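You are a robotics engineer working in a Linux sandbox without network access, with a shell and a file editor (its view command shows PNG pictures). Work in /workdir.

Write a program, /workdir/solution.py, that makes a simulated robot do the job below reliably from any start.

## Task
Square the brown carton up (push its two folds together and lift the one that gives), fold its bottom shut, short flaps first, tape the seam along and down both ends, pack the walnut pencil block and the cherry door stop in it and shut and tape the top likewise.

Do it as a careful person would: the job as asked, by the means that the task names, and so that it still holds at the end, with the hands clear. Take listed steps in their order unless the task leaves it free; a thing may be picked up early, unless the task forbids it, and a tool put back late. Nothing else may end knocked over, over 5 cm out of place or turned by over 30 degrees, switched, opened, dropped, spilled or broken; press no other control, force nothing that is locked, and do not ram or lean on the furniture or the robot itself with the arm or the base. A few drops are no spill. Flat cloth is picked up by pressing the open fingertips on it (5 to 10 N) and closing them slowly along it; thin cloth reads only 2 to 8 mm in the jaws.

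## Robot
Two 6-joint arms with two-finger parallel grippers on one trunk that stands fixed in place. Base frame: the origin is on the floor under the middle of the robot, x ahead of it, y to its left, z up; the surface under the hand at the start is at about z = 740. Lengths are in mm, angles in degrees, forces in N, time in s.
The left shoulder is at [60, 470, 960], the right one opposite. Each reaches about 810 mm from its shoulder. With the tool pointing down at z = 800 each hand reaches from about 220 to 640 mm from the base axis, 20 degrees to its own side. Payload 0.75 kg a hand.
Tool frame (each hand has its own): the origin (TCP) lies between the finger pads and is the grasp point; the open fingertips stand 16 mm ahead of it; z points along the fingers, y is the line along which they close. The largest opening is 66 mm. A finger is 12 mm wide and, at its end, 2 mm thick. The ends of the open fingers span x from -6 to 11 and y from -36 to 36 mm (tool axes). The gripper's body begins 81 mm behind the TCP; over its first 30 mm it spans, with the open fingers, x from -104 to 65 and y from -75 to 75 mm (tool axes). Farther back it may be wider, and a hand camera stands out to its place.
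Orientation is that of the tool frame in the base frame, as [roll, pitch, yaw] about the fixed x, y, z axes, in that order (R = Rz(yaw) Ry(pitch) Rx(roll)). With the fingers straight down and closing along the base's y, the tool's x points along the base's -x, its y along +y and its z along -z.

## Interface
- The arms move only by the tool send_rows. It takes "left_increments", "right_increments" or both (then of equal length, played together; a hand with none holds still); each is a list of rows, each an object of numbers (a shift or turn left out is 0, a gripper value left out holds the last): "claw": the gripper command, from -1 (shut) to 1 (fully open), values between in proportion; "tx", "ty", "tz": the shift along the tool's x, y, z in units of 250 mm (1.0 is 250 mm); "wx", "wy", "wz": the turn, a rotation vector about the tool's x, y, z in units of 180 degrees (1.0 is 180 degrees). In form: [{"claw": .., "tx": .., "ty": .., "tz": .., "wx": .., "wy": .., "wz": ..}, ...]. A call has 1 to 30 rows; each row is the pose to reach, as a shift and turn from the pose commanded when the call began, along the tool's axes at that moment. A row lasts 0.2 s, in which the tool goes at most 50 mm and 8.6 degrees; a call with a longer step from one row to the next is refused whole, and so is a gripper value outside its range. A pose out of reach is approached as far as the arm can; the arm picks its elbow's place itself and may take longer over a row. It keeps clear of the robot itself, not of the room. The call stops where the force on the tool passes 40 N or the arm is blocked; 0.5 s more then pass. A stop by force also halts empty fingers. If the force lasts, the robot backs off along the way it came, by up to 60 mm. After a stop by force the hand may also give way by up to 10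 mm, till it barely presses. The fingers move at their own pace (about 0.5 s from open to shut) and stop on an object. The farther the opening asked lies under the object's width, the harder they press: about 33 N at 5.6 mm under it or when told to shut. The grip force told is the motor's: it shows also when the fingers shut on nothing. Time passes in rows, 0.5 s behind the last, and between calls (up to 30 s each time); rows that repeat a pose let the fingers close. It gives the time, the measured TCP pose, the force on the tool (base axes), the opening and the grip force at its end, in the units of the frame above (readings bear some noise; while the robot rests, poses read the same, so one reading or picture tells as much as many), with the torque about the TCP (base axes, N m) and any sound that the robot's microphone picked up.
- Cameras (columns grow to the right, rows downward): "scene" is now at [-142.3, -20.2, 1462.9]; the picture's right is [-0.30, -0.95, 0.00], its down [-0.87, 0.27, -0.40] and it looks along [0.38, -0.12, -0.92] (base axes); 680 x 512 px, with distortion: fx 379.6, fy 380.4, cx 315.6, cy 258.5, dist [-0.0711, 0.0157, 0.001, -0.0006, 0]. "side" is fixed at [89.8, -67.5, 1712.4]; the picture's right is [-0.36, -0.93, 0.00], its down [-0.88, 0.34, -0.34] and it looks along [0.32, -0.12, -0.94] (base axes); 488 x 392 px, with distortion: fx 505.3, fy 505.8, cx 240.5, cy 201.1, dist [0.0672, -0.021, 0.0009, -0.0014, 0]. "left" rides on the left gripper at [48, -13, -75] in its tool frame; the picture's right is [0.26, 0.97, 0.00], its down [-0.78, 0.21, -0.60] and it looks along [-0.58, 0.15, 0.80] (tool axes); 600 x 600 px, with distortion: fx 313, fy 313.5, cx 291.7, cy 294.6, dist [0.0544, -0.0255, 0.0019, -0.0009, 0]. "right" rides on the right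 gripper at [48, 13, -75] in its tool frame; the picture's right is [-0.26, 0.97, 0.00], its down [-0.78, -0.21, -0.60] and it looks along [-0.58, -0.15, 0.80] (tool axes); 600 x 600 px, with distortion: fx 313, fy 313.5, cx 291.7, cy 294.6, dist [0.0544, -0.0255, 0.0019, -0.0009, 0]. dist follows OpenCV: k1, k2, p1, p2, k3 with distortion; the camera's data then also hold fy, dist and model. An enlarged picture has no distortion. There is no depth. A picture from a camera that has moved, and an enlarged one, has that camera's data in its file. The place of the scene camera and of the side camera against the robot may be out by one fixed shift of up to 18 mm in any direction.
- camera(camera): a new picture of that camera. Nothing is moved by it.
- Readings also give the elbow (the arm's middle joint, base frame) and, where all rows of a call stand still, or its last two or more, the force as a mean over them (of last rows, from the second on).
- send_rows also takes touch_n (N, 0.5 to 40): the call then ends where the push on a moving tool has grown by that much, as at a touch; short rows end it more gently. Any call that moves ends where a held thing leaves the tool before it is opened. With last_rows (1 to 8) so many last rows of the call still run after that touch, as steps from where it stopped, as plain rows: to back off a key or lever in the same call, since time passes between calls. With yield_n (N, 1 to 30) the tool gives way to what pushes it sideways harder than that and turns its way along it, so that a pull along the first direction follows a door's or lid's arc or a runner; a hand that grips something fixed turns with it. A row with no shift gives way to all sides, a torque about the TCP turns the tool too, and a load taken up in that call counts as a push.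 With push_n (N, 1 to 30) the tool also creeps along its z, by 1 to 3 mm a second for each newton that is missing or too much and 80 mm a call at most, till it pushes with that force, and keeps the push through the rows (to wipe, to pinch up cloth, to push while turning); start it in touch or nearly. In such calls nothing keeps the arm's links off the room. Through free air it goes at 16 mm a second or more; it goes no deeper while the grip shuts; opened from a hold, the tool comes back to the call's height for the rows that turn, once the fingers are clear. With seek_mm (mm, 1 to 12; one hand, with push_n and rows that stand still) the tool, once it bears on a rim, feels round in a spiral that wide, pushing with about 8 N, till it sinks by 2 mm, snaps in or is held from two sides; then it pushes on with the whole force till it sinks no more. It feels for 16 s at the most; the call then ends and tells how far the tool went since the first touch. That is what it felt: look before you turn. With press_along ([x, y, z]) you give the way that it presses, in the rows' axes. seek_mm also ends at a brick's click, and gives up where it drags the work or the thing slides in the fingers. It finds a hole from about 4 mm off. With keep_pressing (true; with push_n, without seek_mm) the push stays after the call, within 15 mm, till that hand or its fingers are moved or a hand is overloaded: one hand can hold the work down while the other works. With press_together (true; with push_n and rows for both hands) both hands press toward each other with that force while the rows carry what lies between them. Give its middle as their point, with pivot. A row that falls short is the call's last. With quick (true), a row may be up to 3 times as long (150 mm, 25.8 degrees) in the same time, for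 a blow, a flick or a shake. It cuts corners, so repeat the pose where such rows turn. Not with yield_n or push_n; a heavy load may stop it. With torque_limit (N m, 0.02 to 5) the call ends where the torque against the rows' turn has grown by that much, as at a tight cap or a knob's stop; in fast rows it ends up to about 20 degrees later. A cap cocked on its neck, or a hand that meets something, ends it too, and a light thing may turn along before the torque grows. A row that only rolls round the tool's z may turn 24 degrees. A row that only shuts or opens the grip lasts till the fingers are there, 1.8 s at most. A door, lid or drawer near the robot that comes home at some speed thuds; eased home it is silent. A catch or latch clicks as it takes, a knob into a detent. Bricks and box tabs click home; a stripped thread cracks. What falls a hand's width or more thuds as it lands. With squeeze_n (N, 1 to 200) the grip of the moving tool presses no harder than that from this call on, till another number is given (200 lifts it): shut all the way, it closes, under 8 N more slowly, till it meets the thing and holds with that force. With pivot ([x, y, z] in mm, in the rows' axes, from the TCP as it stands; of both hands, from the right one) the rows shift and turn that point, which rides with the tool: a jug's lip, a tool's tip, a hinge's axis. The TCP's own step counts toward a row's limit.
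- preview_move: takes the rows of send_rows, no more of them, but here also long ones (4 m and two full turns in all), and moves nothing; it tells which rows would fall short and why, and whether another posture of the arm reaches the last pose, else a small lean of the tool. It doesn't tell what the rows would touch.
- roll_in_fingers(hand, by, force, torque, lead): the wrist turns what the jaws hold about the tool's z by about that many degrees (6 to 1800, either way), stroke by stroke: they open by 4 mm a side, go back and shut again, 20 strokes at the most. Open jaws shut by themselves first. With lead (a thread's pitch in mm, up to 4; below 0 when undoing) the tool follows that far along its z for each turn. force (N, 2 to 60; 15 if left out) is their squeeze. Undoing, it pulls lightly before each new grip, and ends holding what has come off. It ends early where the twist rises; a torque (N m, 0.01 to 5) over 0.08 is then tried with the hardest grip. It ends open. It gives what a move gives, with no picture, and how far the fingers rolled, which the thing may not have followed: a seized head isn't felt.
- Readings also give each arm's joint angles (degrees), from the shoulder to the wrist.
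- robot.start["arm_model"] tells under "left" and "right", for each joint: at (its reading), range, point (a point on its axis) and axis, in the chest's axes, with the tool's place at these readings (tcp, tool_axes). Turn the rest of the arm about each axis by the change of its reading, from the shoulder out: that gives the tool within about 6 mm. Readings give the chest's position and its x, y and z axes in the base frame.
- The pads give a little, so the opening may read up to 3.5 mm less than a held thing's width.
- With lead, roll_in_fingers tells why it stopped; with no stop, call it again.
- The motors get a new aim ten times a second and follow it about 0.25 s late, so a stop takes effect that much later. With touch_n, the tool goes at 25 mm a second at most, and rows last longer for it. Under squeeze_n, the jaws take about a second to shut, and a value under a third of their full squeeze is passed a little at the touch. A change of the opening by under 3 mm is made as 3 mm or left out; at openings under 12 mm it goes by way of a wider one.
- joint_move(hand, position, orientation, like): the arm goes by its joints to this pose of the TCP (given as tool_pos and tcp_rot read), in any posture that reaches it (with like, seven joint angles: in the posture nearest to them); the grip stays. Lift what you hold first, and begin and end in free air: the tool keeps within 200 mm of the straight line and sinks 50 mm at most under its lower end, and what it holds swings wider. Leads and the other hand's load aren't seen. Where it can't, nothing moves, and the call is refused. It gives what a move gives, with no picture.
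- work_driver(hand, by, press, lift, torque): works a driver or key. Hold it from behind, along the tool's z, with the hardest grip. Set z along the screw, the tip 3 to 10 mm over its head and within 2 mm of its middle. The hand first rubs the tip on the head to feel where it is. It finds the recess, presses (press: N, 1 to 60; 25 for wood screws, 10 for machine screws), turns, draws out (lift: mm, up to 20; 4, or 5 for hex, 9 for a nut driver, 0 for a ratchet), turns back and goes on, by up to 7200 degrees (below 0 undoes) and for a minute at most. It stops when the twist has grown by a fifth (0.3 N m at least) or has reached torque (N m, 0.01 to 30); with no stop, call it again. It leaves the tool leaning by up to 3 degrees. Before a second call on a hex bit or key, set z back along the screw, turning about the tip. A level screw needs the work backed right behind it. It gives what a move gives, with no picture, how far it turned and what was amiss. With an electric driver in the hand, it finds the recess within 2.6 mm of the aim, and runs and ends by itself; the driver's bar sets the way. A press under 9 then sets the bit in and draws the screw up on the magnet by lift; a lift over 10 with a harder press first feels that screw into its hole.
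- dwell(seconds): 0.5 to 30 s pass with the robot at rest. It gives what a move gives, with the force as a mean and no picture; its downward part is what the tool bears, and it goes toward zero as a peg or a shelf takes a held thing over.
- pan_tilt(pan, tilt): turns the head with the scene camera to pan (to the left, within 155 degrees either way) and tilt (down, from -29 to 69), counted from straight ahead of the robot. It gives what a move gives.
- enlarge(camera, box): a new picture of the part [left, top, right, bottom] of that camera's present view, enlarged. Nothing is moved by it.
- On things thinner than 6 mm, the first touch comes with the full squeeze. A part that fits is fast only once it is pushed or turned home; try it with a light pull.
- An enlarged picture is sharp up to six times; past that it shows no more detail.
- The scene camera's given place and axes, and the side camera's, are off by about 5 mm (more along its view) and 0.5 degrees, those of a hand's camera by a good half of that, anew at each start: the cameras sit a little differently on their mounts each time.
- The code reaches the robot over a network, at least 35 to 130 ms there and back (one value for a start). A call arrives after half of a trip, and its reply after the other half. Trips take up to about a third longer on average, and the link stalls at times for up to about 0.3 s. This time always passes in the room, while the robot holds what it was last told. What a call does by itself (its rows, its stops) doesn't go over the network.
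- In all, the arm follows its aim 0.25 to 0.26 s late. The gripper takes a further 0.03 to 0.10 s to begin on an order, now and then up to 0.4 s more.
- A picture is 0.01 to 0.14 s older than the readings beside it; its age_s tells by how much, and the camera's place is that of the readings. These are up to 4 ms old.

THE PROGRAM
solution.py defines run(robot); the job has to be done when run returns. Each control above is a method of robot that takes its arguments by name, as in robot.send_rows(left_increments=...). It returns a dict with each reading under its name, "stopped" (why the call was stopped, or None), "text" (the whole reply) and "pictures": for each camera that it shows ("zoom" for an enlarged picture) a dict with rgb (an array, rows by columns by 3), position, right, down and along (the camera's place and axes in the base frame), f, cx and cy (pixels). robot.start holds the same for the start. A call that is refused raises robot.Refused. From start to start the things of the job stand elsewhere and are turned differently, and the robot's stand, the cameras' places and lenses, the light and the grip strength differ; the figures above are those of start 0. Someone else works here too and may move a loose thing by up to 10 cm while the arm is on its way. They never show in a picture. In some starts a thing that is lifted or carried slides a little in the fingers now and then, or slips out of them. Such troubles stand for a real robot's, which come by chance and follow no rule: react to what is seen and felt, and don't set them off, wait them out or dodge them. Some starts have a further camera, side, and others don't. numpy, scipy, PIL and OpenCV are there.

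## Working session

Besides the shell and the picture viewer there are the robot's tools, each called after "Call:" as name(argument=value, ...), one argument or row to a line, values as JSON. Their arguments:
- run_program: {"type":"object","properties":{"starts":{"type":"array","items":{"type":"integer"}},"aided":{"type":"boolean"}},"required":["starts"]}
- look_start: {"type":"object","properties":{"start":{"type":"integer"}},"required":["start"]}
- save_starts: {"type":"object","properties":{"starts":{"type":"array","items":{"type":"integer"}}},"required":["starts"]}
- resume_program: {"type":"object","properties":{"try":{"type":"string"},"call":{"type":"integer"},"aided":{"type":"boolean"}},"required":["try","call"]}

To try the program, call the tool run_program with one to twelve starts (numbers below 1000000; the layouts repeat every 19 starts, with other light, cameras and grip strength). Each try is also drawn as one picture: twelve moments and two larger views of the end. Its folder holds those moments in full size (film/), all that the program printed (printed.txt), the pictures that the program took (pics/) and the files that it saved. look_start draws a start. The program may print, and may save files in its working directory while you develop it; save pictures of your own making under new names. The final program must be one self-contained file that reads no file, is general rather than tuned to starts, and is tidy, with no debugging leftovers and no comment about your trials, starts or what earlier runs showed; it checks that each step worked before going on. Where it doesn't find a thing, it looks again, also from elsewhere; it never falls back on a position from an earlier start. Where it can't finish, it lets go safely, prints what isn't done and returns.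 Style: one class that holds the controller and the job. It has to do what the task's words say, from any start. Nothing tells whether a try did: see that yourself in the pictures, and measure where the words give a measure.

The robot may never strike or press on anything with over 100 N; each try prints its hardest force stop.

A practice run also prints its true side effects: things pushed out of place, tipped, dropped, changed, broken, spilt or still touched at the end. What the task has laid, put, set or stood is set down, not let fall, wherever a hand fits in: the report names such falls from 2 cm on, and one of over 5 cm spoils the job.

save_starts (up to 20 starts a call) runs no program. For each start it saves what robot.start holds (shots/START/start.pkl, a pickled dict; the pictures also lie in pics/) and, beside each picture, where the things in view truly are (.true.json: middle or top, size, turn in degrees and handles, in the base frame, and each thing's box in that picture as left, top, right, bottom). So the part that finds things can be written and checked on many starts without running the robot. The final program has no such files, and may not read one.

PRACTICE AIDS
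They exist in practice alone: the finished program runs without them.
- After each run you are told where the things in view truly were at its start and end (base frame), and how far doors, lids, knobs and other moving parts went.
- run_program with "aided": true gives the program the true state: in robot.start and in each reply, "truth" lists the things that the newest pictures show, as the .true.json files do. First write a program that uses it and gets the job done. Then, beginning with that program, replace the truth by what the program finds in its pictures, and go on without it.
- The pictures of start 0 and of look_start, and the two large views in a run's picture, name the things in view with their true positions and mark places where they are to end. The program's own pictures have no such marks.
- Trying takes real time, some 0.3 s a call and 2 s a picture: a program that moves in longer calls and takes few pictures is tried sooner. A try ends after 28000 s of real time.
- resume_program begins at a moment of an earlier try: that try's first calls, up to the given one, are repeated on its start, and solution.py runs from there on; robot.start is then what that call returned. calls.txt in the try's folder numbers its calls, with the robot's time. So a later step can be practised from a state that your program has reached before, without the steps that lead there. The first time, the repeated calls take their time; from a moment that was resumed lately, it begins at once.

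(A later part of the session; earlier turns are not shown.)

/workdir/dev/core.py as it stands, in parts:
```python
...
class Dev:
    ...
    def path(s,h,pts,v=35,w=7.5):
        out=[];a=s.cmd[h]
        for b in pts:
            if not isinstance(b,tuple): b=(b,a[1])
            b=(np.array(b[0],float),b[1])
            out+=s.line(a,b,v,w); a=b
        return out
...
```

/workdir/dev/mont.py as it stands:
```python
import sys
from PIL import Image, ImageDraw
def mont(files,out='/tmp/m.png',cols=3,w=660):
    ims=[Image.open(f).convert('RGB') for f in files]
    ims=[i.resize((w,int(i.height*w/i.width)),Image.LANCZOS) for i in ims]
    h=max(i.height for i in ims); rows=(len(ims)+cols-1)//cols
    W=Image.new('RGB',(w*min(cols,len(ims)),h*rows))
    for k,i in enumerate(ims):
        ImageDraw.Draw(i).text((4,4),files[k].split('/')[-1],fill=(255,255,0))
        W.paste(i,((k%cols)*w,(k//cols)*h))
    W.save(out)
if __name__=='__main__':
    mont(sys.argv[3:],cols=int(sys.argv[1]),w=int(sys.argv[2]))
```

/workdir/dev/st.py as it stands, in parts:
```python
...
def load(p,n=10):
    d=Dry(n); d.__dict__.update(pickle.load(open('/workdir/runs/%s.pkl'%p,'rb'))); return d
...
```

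View /tmp/m.png

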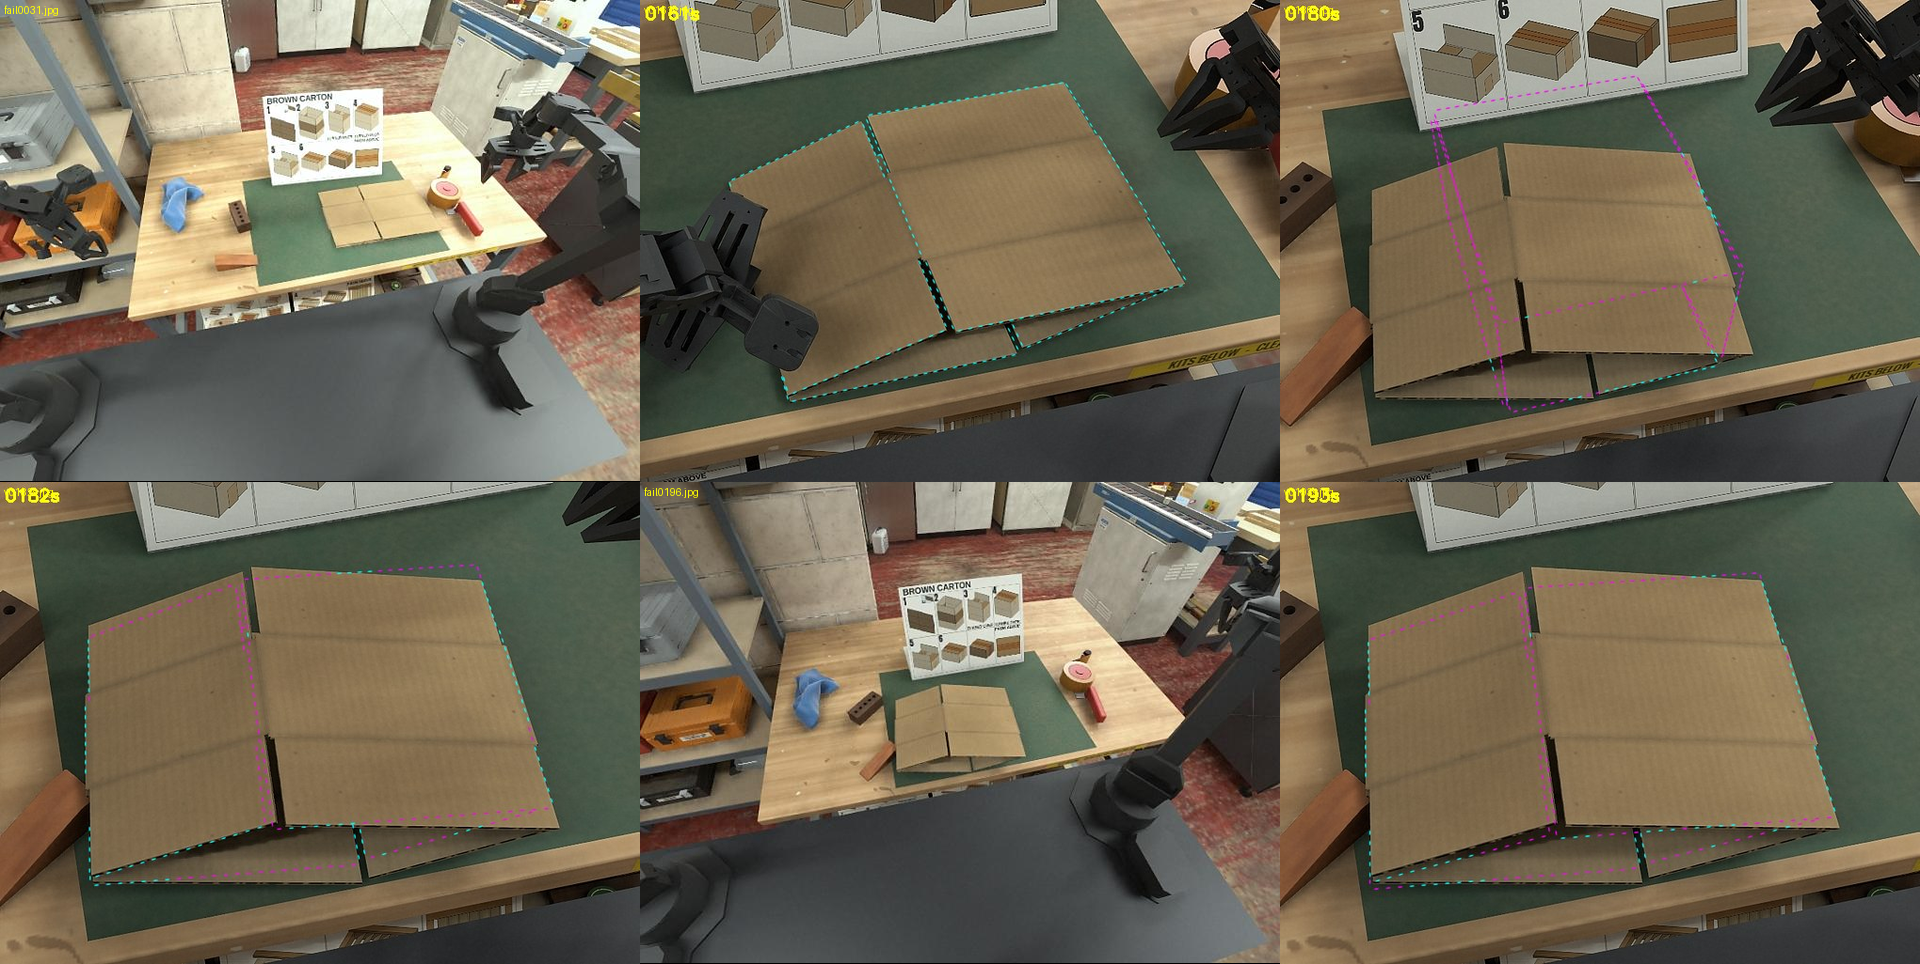

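```bash
cd /workdir; python3 - <<'P'
import pickle,sys
sys.path.insert(0,'dev')
for f in ('s_4_1','s_fail196'):
    d=pickle.load(open('runs/097_start134/%s.pkl'%f,'rb'))
    for k,v in d['truth'].items():
        if 'wall' in k or k in('brown carton','cherry door stop'): print(f,k,{a:b for a,b in v.items() if a in('centre','yaw','tilt','now','n','size')})
P
cat dev/st.py; sed -n 1,140p src/p2.py
```

```text
s_4_1 brown carton {'centre': [401.0, -208.0, 742.0], 'size': [210.0, 101.0, 4.0], 'yaw': -89.0, 'tilt': 0, 'n': 156}
s_4_1 cherry door stop {'centre': [350.0, 52.0, 757.0], 'size': [120.0, 38.0, 34.0], 'yaw': 126.0, 'tilt': 0, 'n': 156}
s_4_1 brown carton left wall {'centre': [400.0, -172.0, 774.0], 'now': 22.7, 'n': 156}
s_4_1 brown carton back wall {'centre': [403.0, -347.0, 803.0], 'now': 157.3, 'n': 156}
s_4_1 brown carton right wall {'centre': [403.0, -383.0, 771.0], 'now': 22.7, 'n': 156}
s_fail196 brown carton {'centre': [405.0, -107.0, 759.0], 'size': [210.0, 101.0, 4.0], 'yaw': -97.0, 'tilt': 10, 'n': 196}
s_fail196 cherry door stop {'centre': [350.0, 53.0, 757.0], 'size': [120.0, 38.0, 34.0], 'yaw': 126.0, 'tilt': 0, 'n': 196}
s_fail196 brown carton left wall {'centre': [409.0, -73.0, 809.0], 'now': 31.4, 'n': 183}
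s_fail196 brown carton back wall {'centre': [387.0, -246.0, 819.0], 'now': 148.6, 'n': 189}
s_fail196 brown carton right wall {'centre': [383.0, -280.0, 770.0], 'now': 31.4, 'n': 189}
exec(open('/workdir/dev/dr.py').read().split("CART=0; LIM=5")[0]); CART=0; LIM=5
def load(p,n=10):
    d=Dry(n); d.__dict__.update(pickle.load(open('/workdir/runs/%s.pkl'%p,'rb'))); return d
def why(d,hand,way,spared=(),opening=None):
    Q=[d.joints_for(hand,p) for p in way]
    if any(q is None for q in Q): return 'far'
    t=d.tracks({hand:way[:1]+way},35)
    if not t: return 'no track leeway %d jump %d'%(min(map(leeway,Q)),np.abs(np.diff(Q,axis=0)).max())
    t=np.array(t[hand]); m=np.minimum(t-JOINT_RANGE[0],JOINT_RANGE[1]-t).min(0)
    return 'lee %s room %d'%(ii(m),d.clearances(hand,t,d.obstacles(hand,spared),opening).min())
# ---------------------------------------------------------------- shapes of the things


def brown(c):
    return ramp(c[..., 1], .03, .09) * ramp(c[..., 2], .1, .2) * ramp(c[..., 0], 3.3, 3.7)


def walnut(c):
    return (ramp(c[..., 1], .12, .2) * ramp(c[..., 1], .5, .42) * ramp(c[..., 2], .1, .17) * ramp(c[..., 2], .55, .45)
            * ramp(c[..., 0], 4.85, 4.6))


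def cherry(c):
    return ramp(c[..., 1], .29, .36) * ramp(c[..., 2], .22, .3) * ramp(c[..., 2], .65, .55) * ramp(c[..., 0], 3.6, 4.)


def shaded_wood(c):
    """Either wood, in a picture whose colours are told as differences from the card around it."""
    return ramp(c[..., 1] - .55 * c[..., 2], .02, .08)


def red(c):
    return ramp(c[..., 1] - c[..., 2], .15, .3) * ramp(c[..., 1], .25, .4)


def amber(c):
    return ramp(c[..., 1], .12, .22) * ramp(c[..., 2], .2, .35)


def black(c):
    return ramp(c[..., 0], 4.8, 4.4)


def mirror(c):
    return np.ones(c.shape[:-1])


def white(c):
    return ramp(np.abs(c[..., 1]) + np.abs(c[..., 2]), .3, .2) * ramp(c[..., 0], 4.5, 4.8)


def solid(corners, colour, creases=False, step=9.):
    """A convex body: its face planes, and points strewn along its edges with the two faces that meet there."""
    corners = np.array(corners, float)
    planes = np.unique(ConvexHull(corners).equations.round(5) + 0., axis=0)
    on = np.abs(corners @ planes[:, :3].T + planes[:, 3]) < .02
    points, tangents, faces = [], [], []
    for (a, on_a), (b, on_b) in itertools.combinations(zip(corners, on), 2):
        pair, length = np.flatnonzero(on_a & on_b), norm(b - a)
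        if len(pair) == 2 and length > 4.5:
            count = max(1, int(length / step))
            points += [a + (b - a) * (k + .5) / count for k in range(count)]
            tangents += [(b - a) / length] * count
            faces += [pair] * count
    sharp = planes[faces][:, :, :3].prod(1).sum(1) < .8
    return dict(corners=corners, planes=planes, points=np.array(points), tangents=np.array(tangents),
                faces=np.array(faces), crease=sharp & creases, colour=colour, box=block(*zip(corners.min(0), corners.max(0))))


def cuboid(x, y, z):
    return list(itertools.product(x, y, z))


def cylinder(x, y, radius, heights, sides=24):
    return [(x + radius * cos(a), y + radius * sin(a), z) for a in np.arange(sides) * 360 / sides for z in heights]


LONG, SHORT, CARD, FLAP = 105., 75., 3.4, 75.5  # half sizes inside the carton, card thickness, flap length
HINGE = (50.8, 47.2)  # the long and the short flaps' hinges, from the carton's middle
FLAT = 2.  # the angle at the flat carton's folds
ROLLER, ROLLER_RADIUS = np.array([141., -50., 0.]), 11.  # in the gun's axes: x to its nose, z up as it lies
HANDLE, ROLL, NOSE = np.array([[-87., -17.7, 0.], [36., 9.6, 0.], [152., -50., -25.]])
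GUN_RESTS = np.array([[0, 0, 1.], [0, 0, -1], [.111, .994, 0], [.368, -.93, 0]])  # what may be up: a side or an edge
SHAPES = {
    'carton': [solid(cuboid((-a, a), (-b, b), (-CARD / 2, CARD / 2)), brown)
               for a, b in [(LONG, HINGE[0])] * 2 + [(SHORT, HINGE[1])] * 2]
    + [solid(cuboid((-a, a), (0, FLAP), (-CARD / 2, CARD / 2)), brown) for a in [103.5, 103.5, 71.5, 71.5] * 2],
    'pencil block': [solid(cuboid((-55, 55), (-22, 22), (-19, 19)), walnut, True, 6)],
    'door stop': [solid([(x, y, z) for x, z in ((-60, -17), (-60, 17), (-47, 17), (60, -14), (60, -17)) for y in (-19, 19)],
                        cherry, True, 6)],
    'tape gun': [solid([c for x, y, z in (((-152, -25), 7.5, 13.5), ((-149, -28), 10.5, 13.5), ((-149, -28), 7.5, 16.5))
                        for c in cuboid(x, (-17.7 - y, -17.7 + y), (-z, z))], red, False, 6),
                 solid(cylinder(*ROLL[:2], 52.5, (-24.5, 24.5)), amber, True),
                 solid(cylinder(*ROLL[:2], 36, (-25.5, 25.5)), red),
                 solid(cylinder(*ROLLER[:2], ROLLER_RADIUS, (-25, 25), 12), black),
                 solid([(x, y, z) for x, y in ((-38, 21), (-38, -33), (140, -55), (147, -50), (65, 20)) for z in (-27.5, -25.5)], mirror)],
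    'leaflet': [solid([(x, y + d, z) for x in (-210, 210) for y, z in ((-76, -132), (76, 132)) for d in (0, 2)],
                      white, False, 20)],
}
RESTING_HEIGHT = {'carton': CARD, 'pencil block': 19., 'door stop': 17., 'tape gun': 27.5, 'leaflet': 132.}


def lying(name, x, y, yaw):
    """A thing as it lies on the table at the start. The carton's bends are its folds' angle and its eight flaps'."""
    bends = np.r_[FLAT, np.zeros(8)] if name == 'carton' else np.zeros(0)
    return dict(name=name, pose=(np.array([x, y, TABLE + RESTING_HEIGHT[name]]), spin(yaw * UP)), bends=bends)


def ways_to_lie(name, x, y, yaw):
    """A thing as it lies at the start, and on the other sides on which it may come down if it falls."""
    thing = lying(name, x, y, yaw)
    position, R = thing['pose']
    rolls = {'pencil block': (90,), 'door stop': (90, -90), 'tape gun': (180, 90, -90)}.get(name, ())
    return [thing] + [grounded(dict(thing, pose=(position, R @ spin(roll * AHEAD)))) for roll in rolls]


def varied(thing, change):
    """A thing after a shift, a turn and a change of its bends."""
    position, R = thing['pose']
    return dict(thing, pose=(position + change[:3], spin(change[3:6]) @ R), bends=thing['bends'] + change[6:])


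def bent(carton, angles):
    """The carton with some of its bends, given by their places, set anew."""
    return dict(carton, bends=np.array([angles.get(k, angle) for k, angle in enumerate(carton['bends'])], float))


def part_poses(thing):
    """The poses of a thing's bodies. The carton's own pose is its front wall's, with x along it and y from bottom
    to top; its bodies are the front, back, left and right wall, then their bottom flaps, then their top flaps."""
    if thing['name'] != 'carton':
        return [thing['pose']] * len(SHAPES[thing['name']])
    origin, R = thing['pose']
    along, up, inward = R.T
    s, c = sin(thing['bends'][0]), cos(thing['bends'][0])
    side, normal = c * along + s * inward, c * inward - s * along
    poses = [(origin + SHORT * side + offset + n * CARD / 2, np.array([R @ [m[2], 0, -m[0]], up, n]).T)
             for offset, n in ((-SHORT * side, -inward), (SHORT * side, inward), (-LONG * along, normal), (LONG * along, -normal))
             for m in [n @ R]]
    for k, angle in enumerate(thing['bends'][1:]):
        (middle, wall), end, s, c = poses[k % 4], 1 if k > 3 else -1, sin(angle), cos(angle)
        poses.append((middle + end * HINGE[k % 4 > 1] * up, wall @ [[end, 0, 0], [0, end * c, end * s], [0, -s, c]]))
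    return poses


def middle_of(thing):
    return np.mean([pose[0] for pose in part_poses(thing)[:4]], axis=0)


def grounded(thing):
```

```bash
cd /workdir; grep -n "tape \(scene\|right\)\|^!!\|SHORT" runs/097_start133/printed.txt | cut -c1-150 | head -50; grep -n "tape right\|^!!\|SHORT" runs/097_start139/printed.txt runs/097_start143/printed.txt | cut -c1-170 | head -60; ls runs/097_start133/t*r.jpg runs/097_start139/t*r.jpg
```

```text
81:  342 tape scene True [37,52,37,54,-1,1,-1,1]
87:  357 tape right True [58,60,58,61,0,1,-1,1]
117:  466 tape scene True [34,53,37,53,-1,1,-1,1]
121:!! 474 10_0 the tape gun has slipped out of the hand return_gun:1698 put_away:1956 put_gun_back:1689 [89,?,?,90,90,?,?,0,?]
133:  503 tape right True [60,62,59,63,-1,1,-1,1]
148:!! 550 12_0 the door stop is no longer where it was pack:1926 hand_over:1838 pick:1596 [89,90,90,90,90,1,-1,?,0]
202:  809 tape scene True [37,54,41,54,-1,1,-1,1]
208:  824 tape right False [-1,1,-1,1,0,1,-1,1]
209:  826 tape right False [-2,0,-1,1,-5,1,0,1]
222:  872 tape scene True [40,53,41,55,-1,1,-1,1]
226:  886 tape right False [-2,0,-2,1,-1,1,-1,0]
227:  888 tape right False [-1,1,-1,1,-3,1,-1,1]
228:!! 889 15_1 the tape does not go down the end mend_tail:1738 [89,90,90,90,90,90,90,90,90]
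233:  896 tape right False [-1,1,-2,1,-1,0,-1,0]
234:  898 tape right False [-1,1,-1,1,-5,0,-1,1]
247:  950 tape scene True [38,54,40,54,-1,1,-1,1]
251:  965 tape right False [-1,1,-1,1,-1,1,-1,1]
252:  967 tape right False [-1,0,-1,0,-5,0,-1,0]
253:!! 968 15_1 the tape does not go down the end mend_tail:1738 [89,90,90,90,?,90,90,90,90]
258:  975 tape right False [-2,1,-2,1,-1,0,-1,0]
259:  977 tape right False [-1,1,-1,0,-9,0,-1,1]
272:  1028 tape scene True [42,55,41,55,-1,1,-1,1]
276:  1043 tape right False [-1,1,-1,1,-1,0,-1,1]
277:  1045 tape right False [-1,1,-1,0,-8,0,0,0]
278:!! 1046 15_1 the tape does not go down the end mend_tail:1738 [89,90,90,90,?,90,90,90,90]
283:  1053 tape right False [-1,0,-1,1,-1,1,-1,1]
284:  1055 tape right False [-1,1,-1,1,-4,0,0,1]
297:  1110 tape scene True [40,56,43,55,-2,1,-1,1]
301:  1125 tape right False [-1,0,-1,1,-1,1,0,0]
302:  1127 tape right False [-2,1,-1,1,-5,1,-1,0]
303:!! 1128 15_1 the tape does not go down the end mend_tail:1738 [89,90,90,90,?,90,90,90,90]
308:  1135 tape right False [-1,0,-1,1,-1,0,-1,0]
309:  1137 tape right False [-2,1,-1,1,-5,1,0,1]
322:  1187 tape scene True [39,57,42,54,-1,1,-1,1]
326:  1201 tape right False [-1,1,-1,1,0,1,0,0]
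327:  1203 tape right False [-1,1,0,0,-2,1,-1,1]
328:!! 1204 15_1 the tape does not go down the end mend_tail:1738 [89,90,90,90,?,90,90,90,90]
333:  1211 tape right False [-2,1,-2,1,-1,0,-1,1]
334:  1213 tape right False [-2,0,-1,0,-4,0,-1,0]
347:  1265 tape scene True [41,57,42,56,-1,1,-1,1]
351:  1280 tape right False [-2,1,-1,1,-1,1,-1,1]
352:  1282 tape right False [-1,0,0,1,-5,0,-1,0]
353:!! 1283 15_1 the tape does not go down the end mend_tail:1738 [89,90,90,90,?,90,90,90,90]
358:!! 474 10_0 the tape gun has slipped out of the hand return_gun:1698 put_away:1956 put_gun_back:1689 [89,?,?,90,90,?,?,0,?]
359:!! 550 12_0 the door stop is no longer where it was pack:1926 hand_over:1838 pick:1596 [89,90,90,90,90,1,-1,?,0]
360:!! 889 15_1 the tape does not go down the end mend_tail:1738 [89,90,90,90,90,90,90,90,90]
361:!! 968 15_1 the tape does not go down the end mend_tail:1738 [89,90,90,90,?,90,90,90,90]
362:!! 1046 15_1 the tape does not go down the end mend_tail:1738 [89,90,90,90,?,90,90,90,90]
363:!! 1128 15_1 the tape does not go down the end mend_tail:1738 [89,90,90,90,?,90,90,90,90]
364:!! 1204 15_1 the tape does not go down the end mend_tail:1738 [89,90,90,90,?,90,90,90,90]
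runs/097_start139/printed.txt:89:  393 tape right False [-2,0,-1,1,-1,1,-1,1]
runs/097_start139/printed.txt:90:  395 tape right False [-1,1,0,2,-4,0,-1,0]
runs/097_start139/printed.txt:107:  461 tape right False [-1,1,-1,1,-1,1,-2,1]
runs/097_start139/printed.txt:108:  463 tape right False [-1,1,0,2,-1,1,-1,1]
runs/097_start139/printed.txt:109:!! 464 8_1 the tape does not go down the end mend_tail:1738 [90,90,90,90,90,0,2,0,0]
runs/097_start139/printed.txt:114:  471 tape right False [-1,1,-1,2,-1,1,-2,1]
runs/097_start139/printed.txt:115:  473 tape right False [-1,1,0,2,-3,1,-1,1]
runs/097_start139/printed.txt:133:  542 tape right False [0,61,0,60,-1,0,-1,1]
runs/097_start139/printed.txt:134:  544 tape right False [0,60,0,58,-4,1,-2,1]
runs/097_start139/printed.txt:135:!! 545 8_1 the tape does not go down the end mend_tail:1738 [90,90,90,90,90,0,2,0,0]
runs/097_start139/printed.txt:140:  552 tape right False [0,59,0,60,-1,1,-1,1]
runs/097_start139/printed.txt:141:  554 tape right False [0,60,0,57,-2,1,-1,1]
runs/097_start139/printed.txt:159:  627 tape right False [0,60,0,60,-1,1,-1,1]
runs/097_start139/printed.txt:160:  629 tape right False [1,60,1,58,-2,1,-1,1]
runs/097_start139/printed.txt:161:!! 630 8_1 the tape does not go down the end mend_tail:1738 [90,90,90,90,90,0,2,0,0]
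runs/097_start139/printed.txt:166:  637 tape right False [-1,60,0,59,-1,1,-1,0]
runs/097_start139/printed.txt:167:  639 tape right False [0,62,0,60,-1,1,-1,1]
runs/097_start139/printed.txt:187:  706 tape right True [58,60,57,61,-1,1,-1,1]
runs/097_start139/printed.txt:218:  823 tape right False [-1,1,-2,0,0,1,-2,1]
runs/097_start139/printed.txt:219:  825 tape right False [-2,1,-2,0,-2,1,-2,0]
runs/097_start139/printed.txt:238:  894 tape right True [58,63,57,61,-1,1,-1,1]
runs/097_start139/printed.txt:253:!! 941 12_0 the door stop is no longer where it was pack:1926 hand_over:1838 pick:1596 [90,90,90,90,90,1,1,0,0]
runs/097_start139/printed.txt:316:  1222 tape right False [-1,58,0,57,-2,0,-2,1]
runs/097_start139/printed.txt:317:  1224 tape right False [1,60,1,59,-1,0,-1,1]
runs/097_start139/printed.txt:336:  1289 tape right True [57,62,57,61,-1,0,0,1]
runs/097_start139/printed.txt:370:  1415 tape right True [58,60,57,60,-1,1,0,1]
runs/097_start139/printed.txt:380:!! 464 8_1 the tape does not go down the end mend_tail:1738 [90,90,90,90,90,0,2,0,0]
runs/097_start139/printed.txt:381:!! 545 8_1 the tape does not go down the end mend_tail:1738 [90,90,90,90,90,0,2,0,0]
runs/097_start139/printed.txt:382:!! 630 8_1 the tape does not go down the end mend_tail:1738 [90,90,90,90,90,0,2,0,0]
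runs/097_start139/printed.txt:383:!! 941 12_0 the door stop is no longer where it was pack:1926 hand_over:1838 pick:1596 [90,90,90,90,90,1,1,0,0]
runs/097_start143/printed.txt:91:  393 tape right True [61,63,61,67,-1,1,-1,1]
runs/097_start143/printed.txt:133:  540 tape right False [-1,2,-1,2,0,1,-1,1]
runs/097_start143/printed.txt:134:  542 tape right False [-1,1,-2,0,-2,1,-2,1]
runs/097_start143/printed.txt:154:  613 tape right False [-1,67,0,65,-1,1,-1,1]
runs/097_start143/printed.txt:155:  615 tape right False [-1,67,1,67,-2,1,-2,0]
runs/097_start143/printed.txt:156:!! 616 10_1 the tape does not go down the end mend_tail:1738 [89,90,90,90,90,1,0,0,?]
runs/097_start143/printed.txt:161:  623 tape right False [-1,64,0,67,0,1,-1,1]
runs/097_start143/printed.txt:162:  625 tape right False [-1,68,1,66,0,1,-2,0]
runs/097_start143/printed.txt:176:!! 668 10_1 a move is out of reach mend_tail:1736 tape_half:1781 tear_off:1744 [89,90,90,90,90,1,1,0,0]
runs/097_start143/printed.txt:183:  689 tape right True [62,69,60,68,-1,3,-2,1]
runs/097_start143/printed.txt:252:  980 tape right True [57,61,56,64,-2,1,-1,1]
runs/097_start143/printed.txt:285:  1095 tape right True [58,63,56,62,-2,1,-2,1]
runs/097_start143/printed.txt:295:!! 616 10_1 the tape does not go down the end mend_tail:1738 [89,90,90,90,90,1,0,0,?]
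runs/097_start143/printed.txt:296:!! 668 10_1 a move is out of reach mend_tail:1736 tape_half:1781 tear_off:1744 [89,90,90,90,90,1,1,0,0]
runs/097_start133/t0357r.jpg
runs/097_start133/t0503r.jpg
runs/097_start133/t0824r.jpg
runs/097_start133/t0826r.jpg
runs/097_start133/t0886r.jpg
runs/097_start133/t0888r.jpg
runs/097_start133/t0896r.jpg
runs/097_start133/t0898r.jpg
runs/097_start133/t0965r.jpg
runs/097_start133/t0967r.jpg
runs/097_start133/t0975r.jpg
runs/097_start133/t0977r.jpg
runs/097_start133/t1043r.jpg
runs/097_start133/t1045r.jpg
runs/097_start133/t1053r.jpg
runs/097_start133/t1055r.jpg
runs/097_start133/t1125r.jpg
runs/097_start133/t1127r.jpg
runs/097_start133/t1135r.jpg
runs/097_start133/t1137r.jpg
runs/097_start133/t1201r.jpg
runs/097_start133/t1203r.jpg
runs/097_start133/t1211r.jpg
runs/097_start133/t1213r.jpg
runs/097_start133/t1280r.jpg
runs/097_start133/t1282r.jpg
runs/097_start139/t0393r.jpg
runs/097_start139/t0395r.jpg
runs/097_start139/t0461r.jpg
runs/097_start139/t0463r.jpg
runs/097_start139/t0471r.jpg
runs/097_start139/t0473r.jpg
runs/097_start139/t0542r.jpg
runs/097_start139/t0544r.jpg
runs/097_start139/t0552r.jpg
runs/097_start139/t0554r.jpg
runs/097_start139/t0627r.jpg
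runs/097_start139/t0629r.jpg
runs/097_start139/t0637r.jpg
runs/097_start139/t0639r.jpg
runs/097_start139/t0706r.jpg
runs/097_start139/t0823r.jpg
runs/097_start139/t0825r.jpg
runs/097_start139/t0894r.jpg
runs/097_start139/t1222r.jpg
runs/097_start139/t1224r.jpg
runs/097_start139/t1289r.jpg
runs/097_start139/t1415r.jpg
```

```bash
cd /workdir; R=runs/097_start; python3 dev/mont.py 4 450 ${R}133/t0503r.jpg ${R}133/t0824r.jpg ${R}133/t1280r.jpg ${R}133/t1265s.jpg ${R}139/t0393r.jpg ${R}139/t0542r.jpg ${R}139/t0706r.jpg ${R}143/t0540r.jpg; for r in 133 139 143; do echo; echo $r; grep "held" runs/097_start$r/printed.txt | sed 's/ at \[[^]]*\] yaw [-0-9]*//' | cut -c1-140 | head -24; done
```

```text
133
STOP 154 stopped in row 7 (right hand): the held thing left the tool; the commanded pose is now the measured one
  310 held 0.70 err [2,2,0] 0 tilt 79/78 in tool [-6,17,96] [1,-92,1] pivot 87 across -4 dip 79 roller [545,-687,788]
  318 held 0.72 err [4,3,-2] 2 tilt 90/89 in tool [-6,16,99] [1,-92,1] pivot 88 across -5 dip 70 roller [389,-144,963]
  332 held 0.68 err [1,1,-1] 0 tilt 89/88 in tool [-4,10,100] [4,-91,-3] pivot 88 across -4 dip 9 roller [375,-268,902]
  344 held 0.64 err [0,3,0] 0 tilt 89/89 in tool [-2,8,101] [5,-92,-3] pivot 88 across -1 dip 70 roller [365,-402,890]
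  435 held 0.72 err [1,2,-1] 1 tilt 79/78 in tool [-6,17,99] [1,-92,1] pivot 88 across -5 dip 79 roller [549,-676,787]
  442 held 0.73 err [3,3,-2] 1 tilt 89/88 in tool [-6,17,98] [0,-92,1] pivot 87 across -5 dip 61 roller [428,-136,963]
  456 held 0.63 err [3,0,-2] 1 tilt 89/88 in tool [-6,7,99] [4,-91,-4] pivot 88 across -6 dip 11 roller [439,-255,898]
  468 held 0.65 err [1,2,-1] 1 tilt 89/89 in tool [-4,8,101] [6,-92,-4] pivot 88 across -3 dip 71 roller [447,-382,894]
STOP 473 stopped in row 11 (right hand): the held thing left the tool; the commanded pose is now the measured one
  489 held 0.68 err [1,2,1] 0 tilt 78/77 in tool [-8,17,96] [1,-93,1] pivot 86 across -5 dip 77 roller [514,-776,787]
  491 held 0.59 err [0,1,0] 3 tilt 77/77 in tool [-6,17,96] [0,-94,0] pivot 85 across -1 dip 77 roller [514,-776,787]
  777 held 0.71 err [2,2,0] 1 tilt 79/78 in tool [-7,18,99] [1,-92,1] pivot 88 across -6 dip 79 roller [549,-690,787]
  784 held 0.69 err [3,3,-2] 2 tilt 90/89 in tool [-7,16,99] [0,-92,1] pivot 88 across -6 dip 69 roller [380,-141,890]
  799 held 0.63 err [2,2,0] 0 tilt 88/87 in tool [-8,16,101] [0,-92,1] pivot 87 across -6 dip 4 roller [396,-259,854]
  811 held 0.65 err [1,2,0] 1 tilt 88/87 in tool [-6,7,101] [6,-93,-4] pivot 87 across -4 dip 70 roller [394,-408,819]
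  843 held 0.73 err [2,2,0] 1 tilt 80/79 in tool [-5,17,98] [0,-90,1] pivot 89 across -6 dip 80 roller [551,-664,789]
  850 held 0.69 err [3,3,-2] 2 tilt 89/89 in tool [-5,17,98] [0,-90,1] pivot 89 across -6 dip 69 roller [381,-141,892]
  862 held 0.67 err [1,0,0] 0 tilt 89/87 in tool [-5,17,98] [1,-90,1] pivot 89 across -5 dip 5 roller [392,-268,848]
  874 held 0.69 err [1,3,-1] 0 tilt 88/87 in tool [-4,16,100] [2,-91,0] pivot 88 across -3 dip 66 roller [392,-398,822]
  919 held 0.72 err [2,2,0] 0 tilt 78/78 in tool [-6,17,99] [1,-92,1] pivot 88 across -4 dip 78 roller [550,-692,791]
  926 held 0.70 err [3,3,-2] 2 tilt 89/89 in tool [-6,17,99] [0,-92,1] pivot 88 across -5 dip 69 roller [383,-141,891]
  940 held 0.66 err [1,0,-1] 0 tilt 88/87 in tool [-5,16,98] [1,-92,1] pivot 87 across -4 dip 5 roller [390,-265,851]
  952 held 0.50 err [1,-2,15] 1 tilt 89/89 in tool [3,12,98] [3,-90,-2] pivot 90 across 1 dip 68 roller [374,-403,824]

139
STOP 196 stopped in row 5 (right hand): the held thing left the tool; the commanded pose is now the measured one
  347 held 0.67 err [0,-2,-1] 3 tilt 80/80 in tool [-2,18,98] [0,-91,1] pivot 89 across -3 dip 80 roller [613,-657,787]
  353 held 0.65 err [1,-1,-3] 0 tilt 88/89 in tool [0,18,101] [0,-91,0] pivot 88 across 0 dip 70 roller [383,-147,960]
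  369 held 0.68 err [-1,-2,0] 0 tilt 89/89 in tool [1,18,99] [1,-92,0] pivot 88 across 0 dip 5 roller [386,-265,927]
  381 held 0.66 err [0,-1,-1] 0 tilt 89/89 in tool [-1,9,102] [5,-92,-4] pivot 87 across 0 dip 71 roller [378,-413,887]
  415 held 0.69 err [0,-2,0] 2 tilt 80/79 in tool [-2,18,97] [0,-91,1] pivot 89 across -3 dip 80 roller [620,-639,789]
  423 held 0.64 err [4,-1,-6] 2 tilt 90/89 in tool [-3,16,103] [0,-91,1] pivot 89 across -4 dip 69 roller [374,-143,959]
  437 held 0.67 err [0,-1,0] 0 tilt 88/88 in tool [-1,18,99] [1,-92,0] pivot 88 across 0 dip 5 roller [377,-266,926]
  449 held 0.66 err [0,-1,-1] 0 tilt 89/89 in tool [1,8,102] [5,-90,-4] pivot 89 across 0 dip 71 roller [367,-414,888]
  494 held 0.66 err [0,-2,-1] 2 tilt 79/79 in tool [-3,18,98] [0,-92,1] pivot 88 across -3 dip 79 roller [616,-639,787]
  501 held 0.63 err [1,0,-3] 0 tilt 88/89 in tool [-1,18,101] [0,-93,0] pivot 87 across 0 dip 70 roller [374,-145,962]
  517 held 0.68 err [-1,-2,0] -1 tilt 89/89 in tool [0,19,99] [1,-93,0] pivot 87 across 1 dip 4 roller [375,-245,930]
  529 held 0.67 err [-1,-1,-1] 0 tilt 88/89 in tool [-3,9,101] [5,-94,-5] pivot 86 across 0 dip 71 roller [374,-401,888]
  578 held 0.68 err [0,-2,-1] 2 tilt 79/79 in tool [-1,18,98] [0,-91,1] pivot 88 across -1 dip 79 roller [620,-633,789]
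  585 held 0.62 err [1,-1,-2] 0 tilt 88/89 in tool [1,18,101] [0,-92,0] pivot 87 across 2 dip 69 roller [373,-144,963]
  602 held 0.67 err [0,-2,0] -1 tilt 88/88 in tool [1,18,99] [1,-92,0] pivot 87 across 2 dip 4 roller [374,-244,931]
  614 held 0.65 err [0,-1,-1] 0 tilt 88/88 in tool [-1,8,102] [5,-94,-4] pivot 86 across 1 dip 71 roller [373,-400,890]
  658 held 0.69 err [1,-2,-2] 4 tilt 80/79 in tool [-2,19,99] [0,-91,1] pivot 89 across -3 dip 80 roller [617,-629,787]
  666 held 0.64 err [1,-1,-3] 0 tilt 88/88 in tool [0,17,100] [0,-92,0] pivot 88 across 0 dip 69 roller [376,-144,967]
  681 held 0.67 err [1,-2,-1] 0 tilt 90/89 in tool [-2,11,98] [4,-91,-2] pivot 88 across -1 dip 8 roller [377,-269,906]
  693 held 0.67 err [0,-1,-1] 0 tilt 89/89 in tool [0,11,100] [4,-91,-3] pivot 88 across 0 dip 69 roller [371,-397,893]
  775 held 0.68 err [0,-2,-3] 4 tilt 80/79 in tool [-1,19,99] [0,-91,1] pivot 89 across -2 dip 80 roller [618,-641,787]
  783 held 0.63 err [0,-1,-2] 3 tilt 90/89 in tool [3,19,100] [-1,-90,0] pivot 89 across 1 dip 69 roller [359,-148,964]
  800 held 0.68 err [-1,-2,1] -1 tilt 89/89 in tool [2,19,99] [1,-92,0] pivot 88 across 2 dip 5 roller [382,-266,928]

143
STOP 198 stopped in row 8 (right hand): the held thing left the tool; the commanded pose is now the measured one
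  345 held 0.75 err [12,1,0] 1 tilt 81/80 in tool [-1,17,99] [1,-89,1] pivot 90 across -4 dip 81 roller [610,-559,786]
  353 held 0.76 err [10,2,-2] 1 tilt 89/88 in tool [-2,17,103] [0,-89,1] pivot 90 across -5 dip 69 roller [396,-129,966]
  368 held 0.66 err [10,-1,0] 0 tilt 89/88 in tool [-1,7,103] [6,-89,-3] pivot 91 across -5 dip 11 roller [389,-257,897]
  380 held 0.70 err [11,0,-2] 2 tilt 89/88 in tool [-2,7,105] [6,-89,-4] pivot 90 across -5 dip 71 roller [383,-384,893]
  491 held 0.76 err [12,1,-1] 1 tilt 79/79 in tool [-5,17,101] [1,-91,1] pivot 88 across -5 dip 79 roller [619,-528,785]
  498 held 0.77 err [9,2,-1] 0 tilt 89/88 in tool [-4,17,104] [1,-92,1] pivot 88 across -3 dip 56 roller [441,-134,964]
  515 held 0.67 err [8,3,0] 0 tilt 89/88 in tool [-2,19,101] [1,-91,2] pivot 89 across -2 dip 3 roller [436,-178,931]
  527 held 0.72 err [10,1,-1] 1 tilt 89/89 in tool [-3,8,105] [6,-91,-3] pivot 88 across -3 dip 70 roller [455,-344,884]
  562 held 0.74 err [12,1,-1] 1 tilt 79/79 in tool [-6,18,100] [1,-92,1] pivot 88 across -5 dip 79 roller [623,-530,783]
  569 held 0.77 err [9,2,-1] 0 tilt 88/88 in tool [-5,17,103] [2,-92,1] pivot 87 across -2 dip 56 roller [443,-135,966]
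  589 held 0.66 err [8,3,0] 0 tilt 88/87 in tool [-3,21,103] [0,-92,2] pivot 87 across -1 dip 3 roller [439,-178,931]
  601 held 0.71 err [10,1,-1] 1 tilt 88/87 in tool [-7,7,103] [6,-93,-4] pivot 86 across -3 dip 70 roller [466,-347,886]
  642 held 0.75 err [12,1,0] 1 tilt 82/82 in tool [0,18,104] [1,-88,1] pivot 91 across -5 dip 82 roller [608,-525,778]
  650 held 0.74 err [7,3,0] 0 tilt 89/89 in tool [1,17,106] [1,-89,1] pivot 91 across -2 dip 62 roller [440,-136,964]
  665 held 0.71 err [11,-1,-2] 1 tilt 90/89 in tool [0,6,107] [6,-88,-4] pivot 91 across -5 dip 11 roller [453,-259,895]
  674 held 0.68 err [11,-2,-2] 1 tilt 91/89 in tool [0,6,105] [7,-88,-4] pivot 91 across -4 dip 12 roller [461,-335,871]
  935 held 0.75 err [12,2,0] 2 tilt 79/79 in tool [-3,17,99] [1,-91,1] pivot 88 across -3 dip 79 roller [620,-522,786]
  943 held 0.77 err [10,1,-2] 2 tilt 89/89 in tool [-4,18,102] [0,-91,1] pivot 88 across -4 dip 69 roller [388,-138,892]
  956 held 0.70 err [9,-2,-1] 1 tilt 89/88 in tool [-3,7,102] [6,-91,-4] pivot 88 across -3 dip 12 roller [389,-271,819]
  968 held 0.72 err [10,0,-2] 1 tilt 88/88 in tool [-3,7,104] [6,-91,-4] pivot 88 across -3 dip 71 roller [390,-396,820]
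  1048 held 0.74 err [12,1,-1] 1 tilt 79/79 in tool [-5,17,101] [1,-92,1] pivot 88 across -4 dip 79 roller [623,-525,784]
  1056 held 0.77 err [10,2,-2] 2 tilt 89/89 in tool [-6,17,103] [0,-92,1] pivot 88 across -4 dip 69 roller [407,-136,890]
  1070 held 0.67 err [10,-2,-1] 1 tilt 89/88 in tool [-4,7,102] [6,-91,-3] pivot 88 across -4 dip 11 roller [402,-266,819]
```

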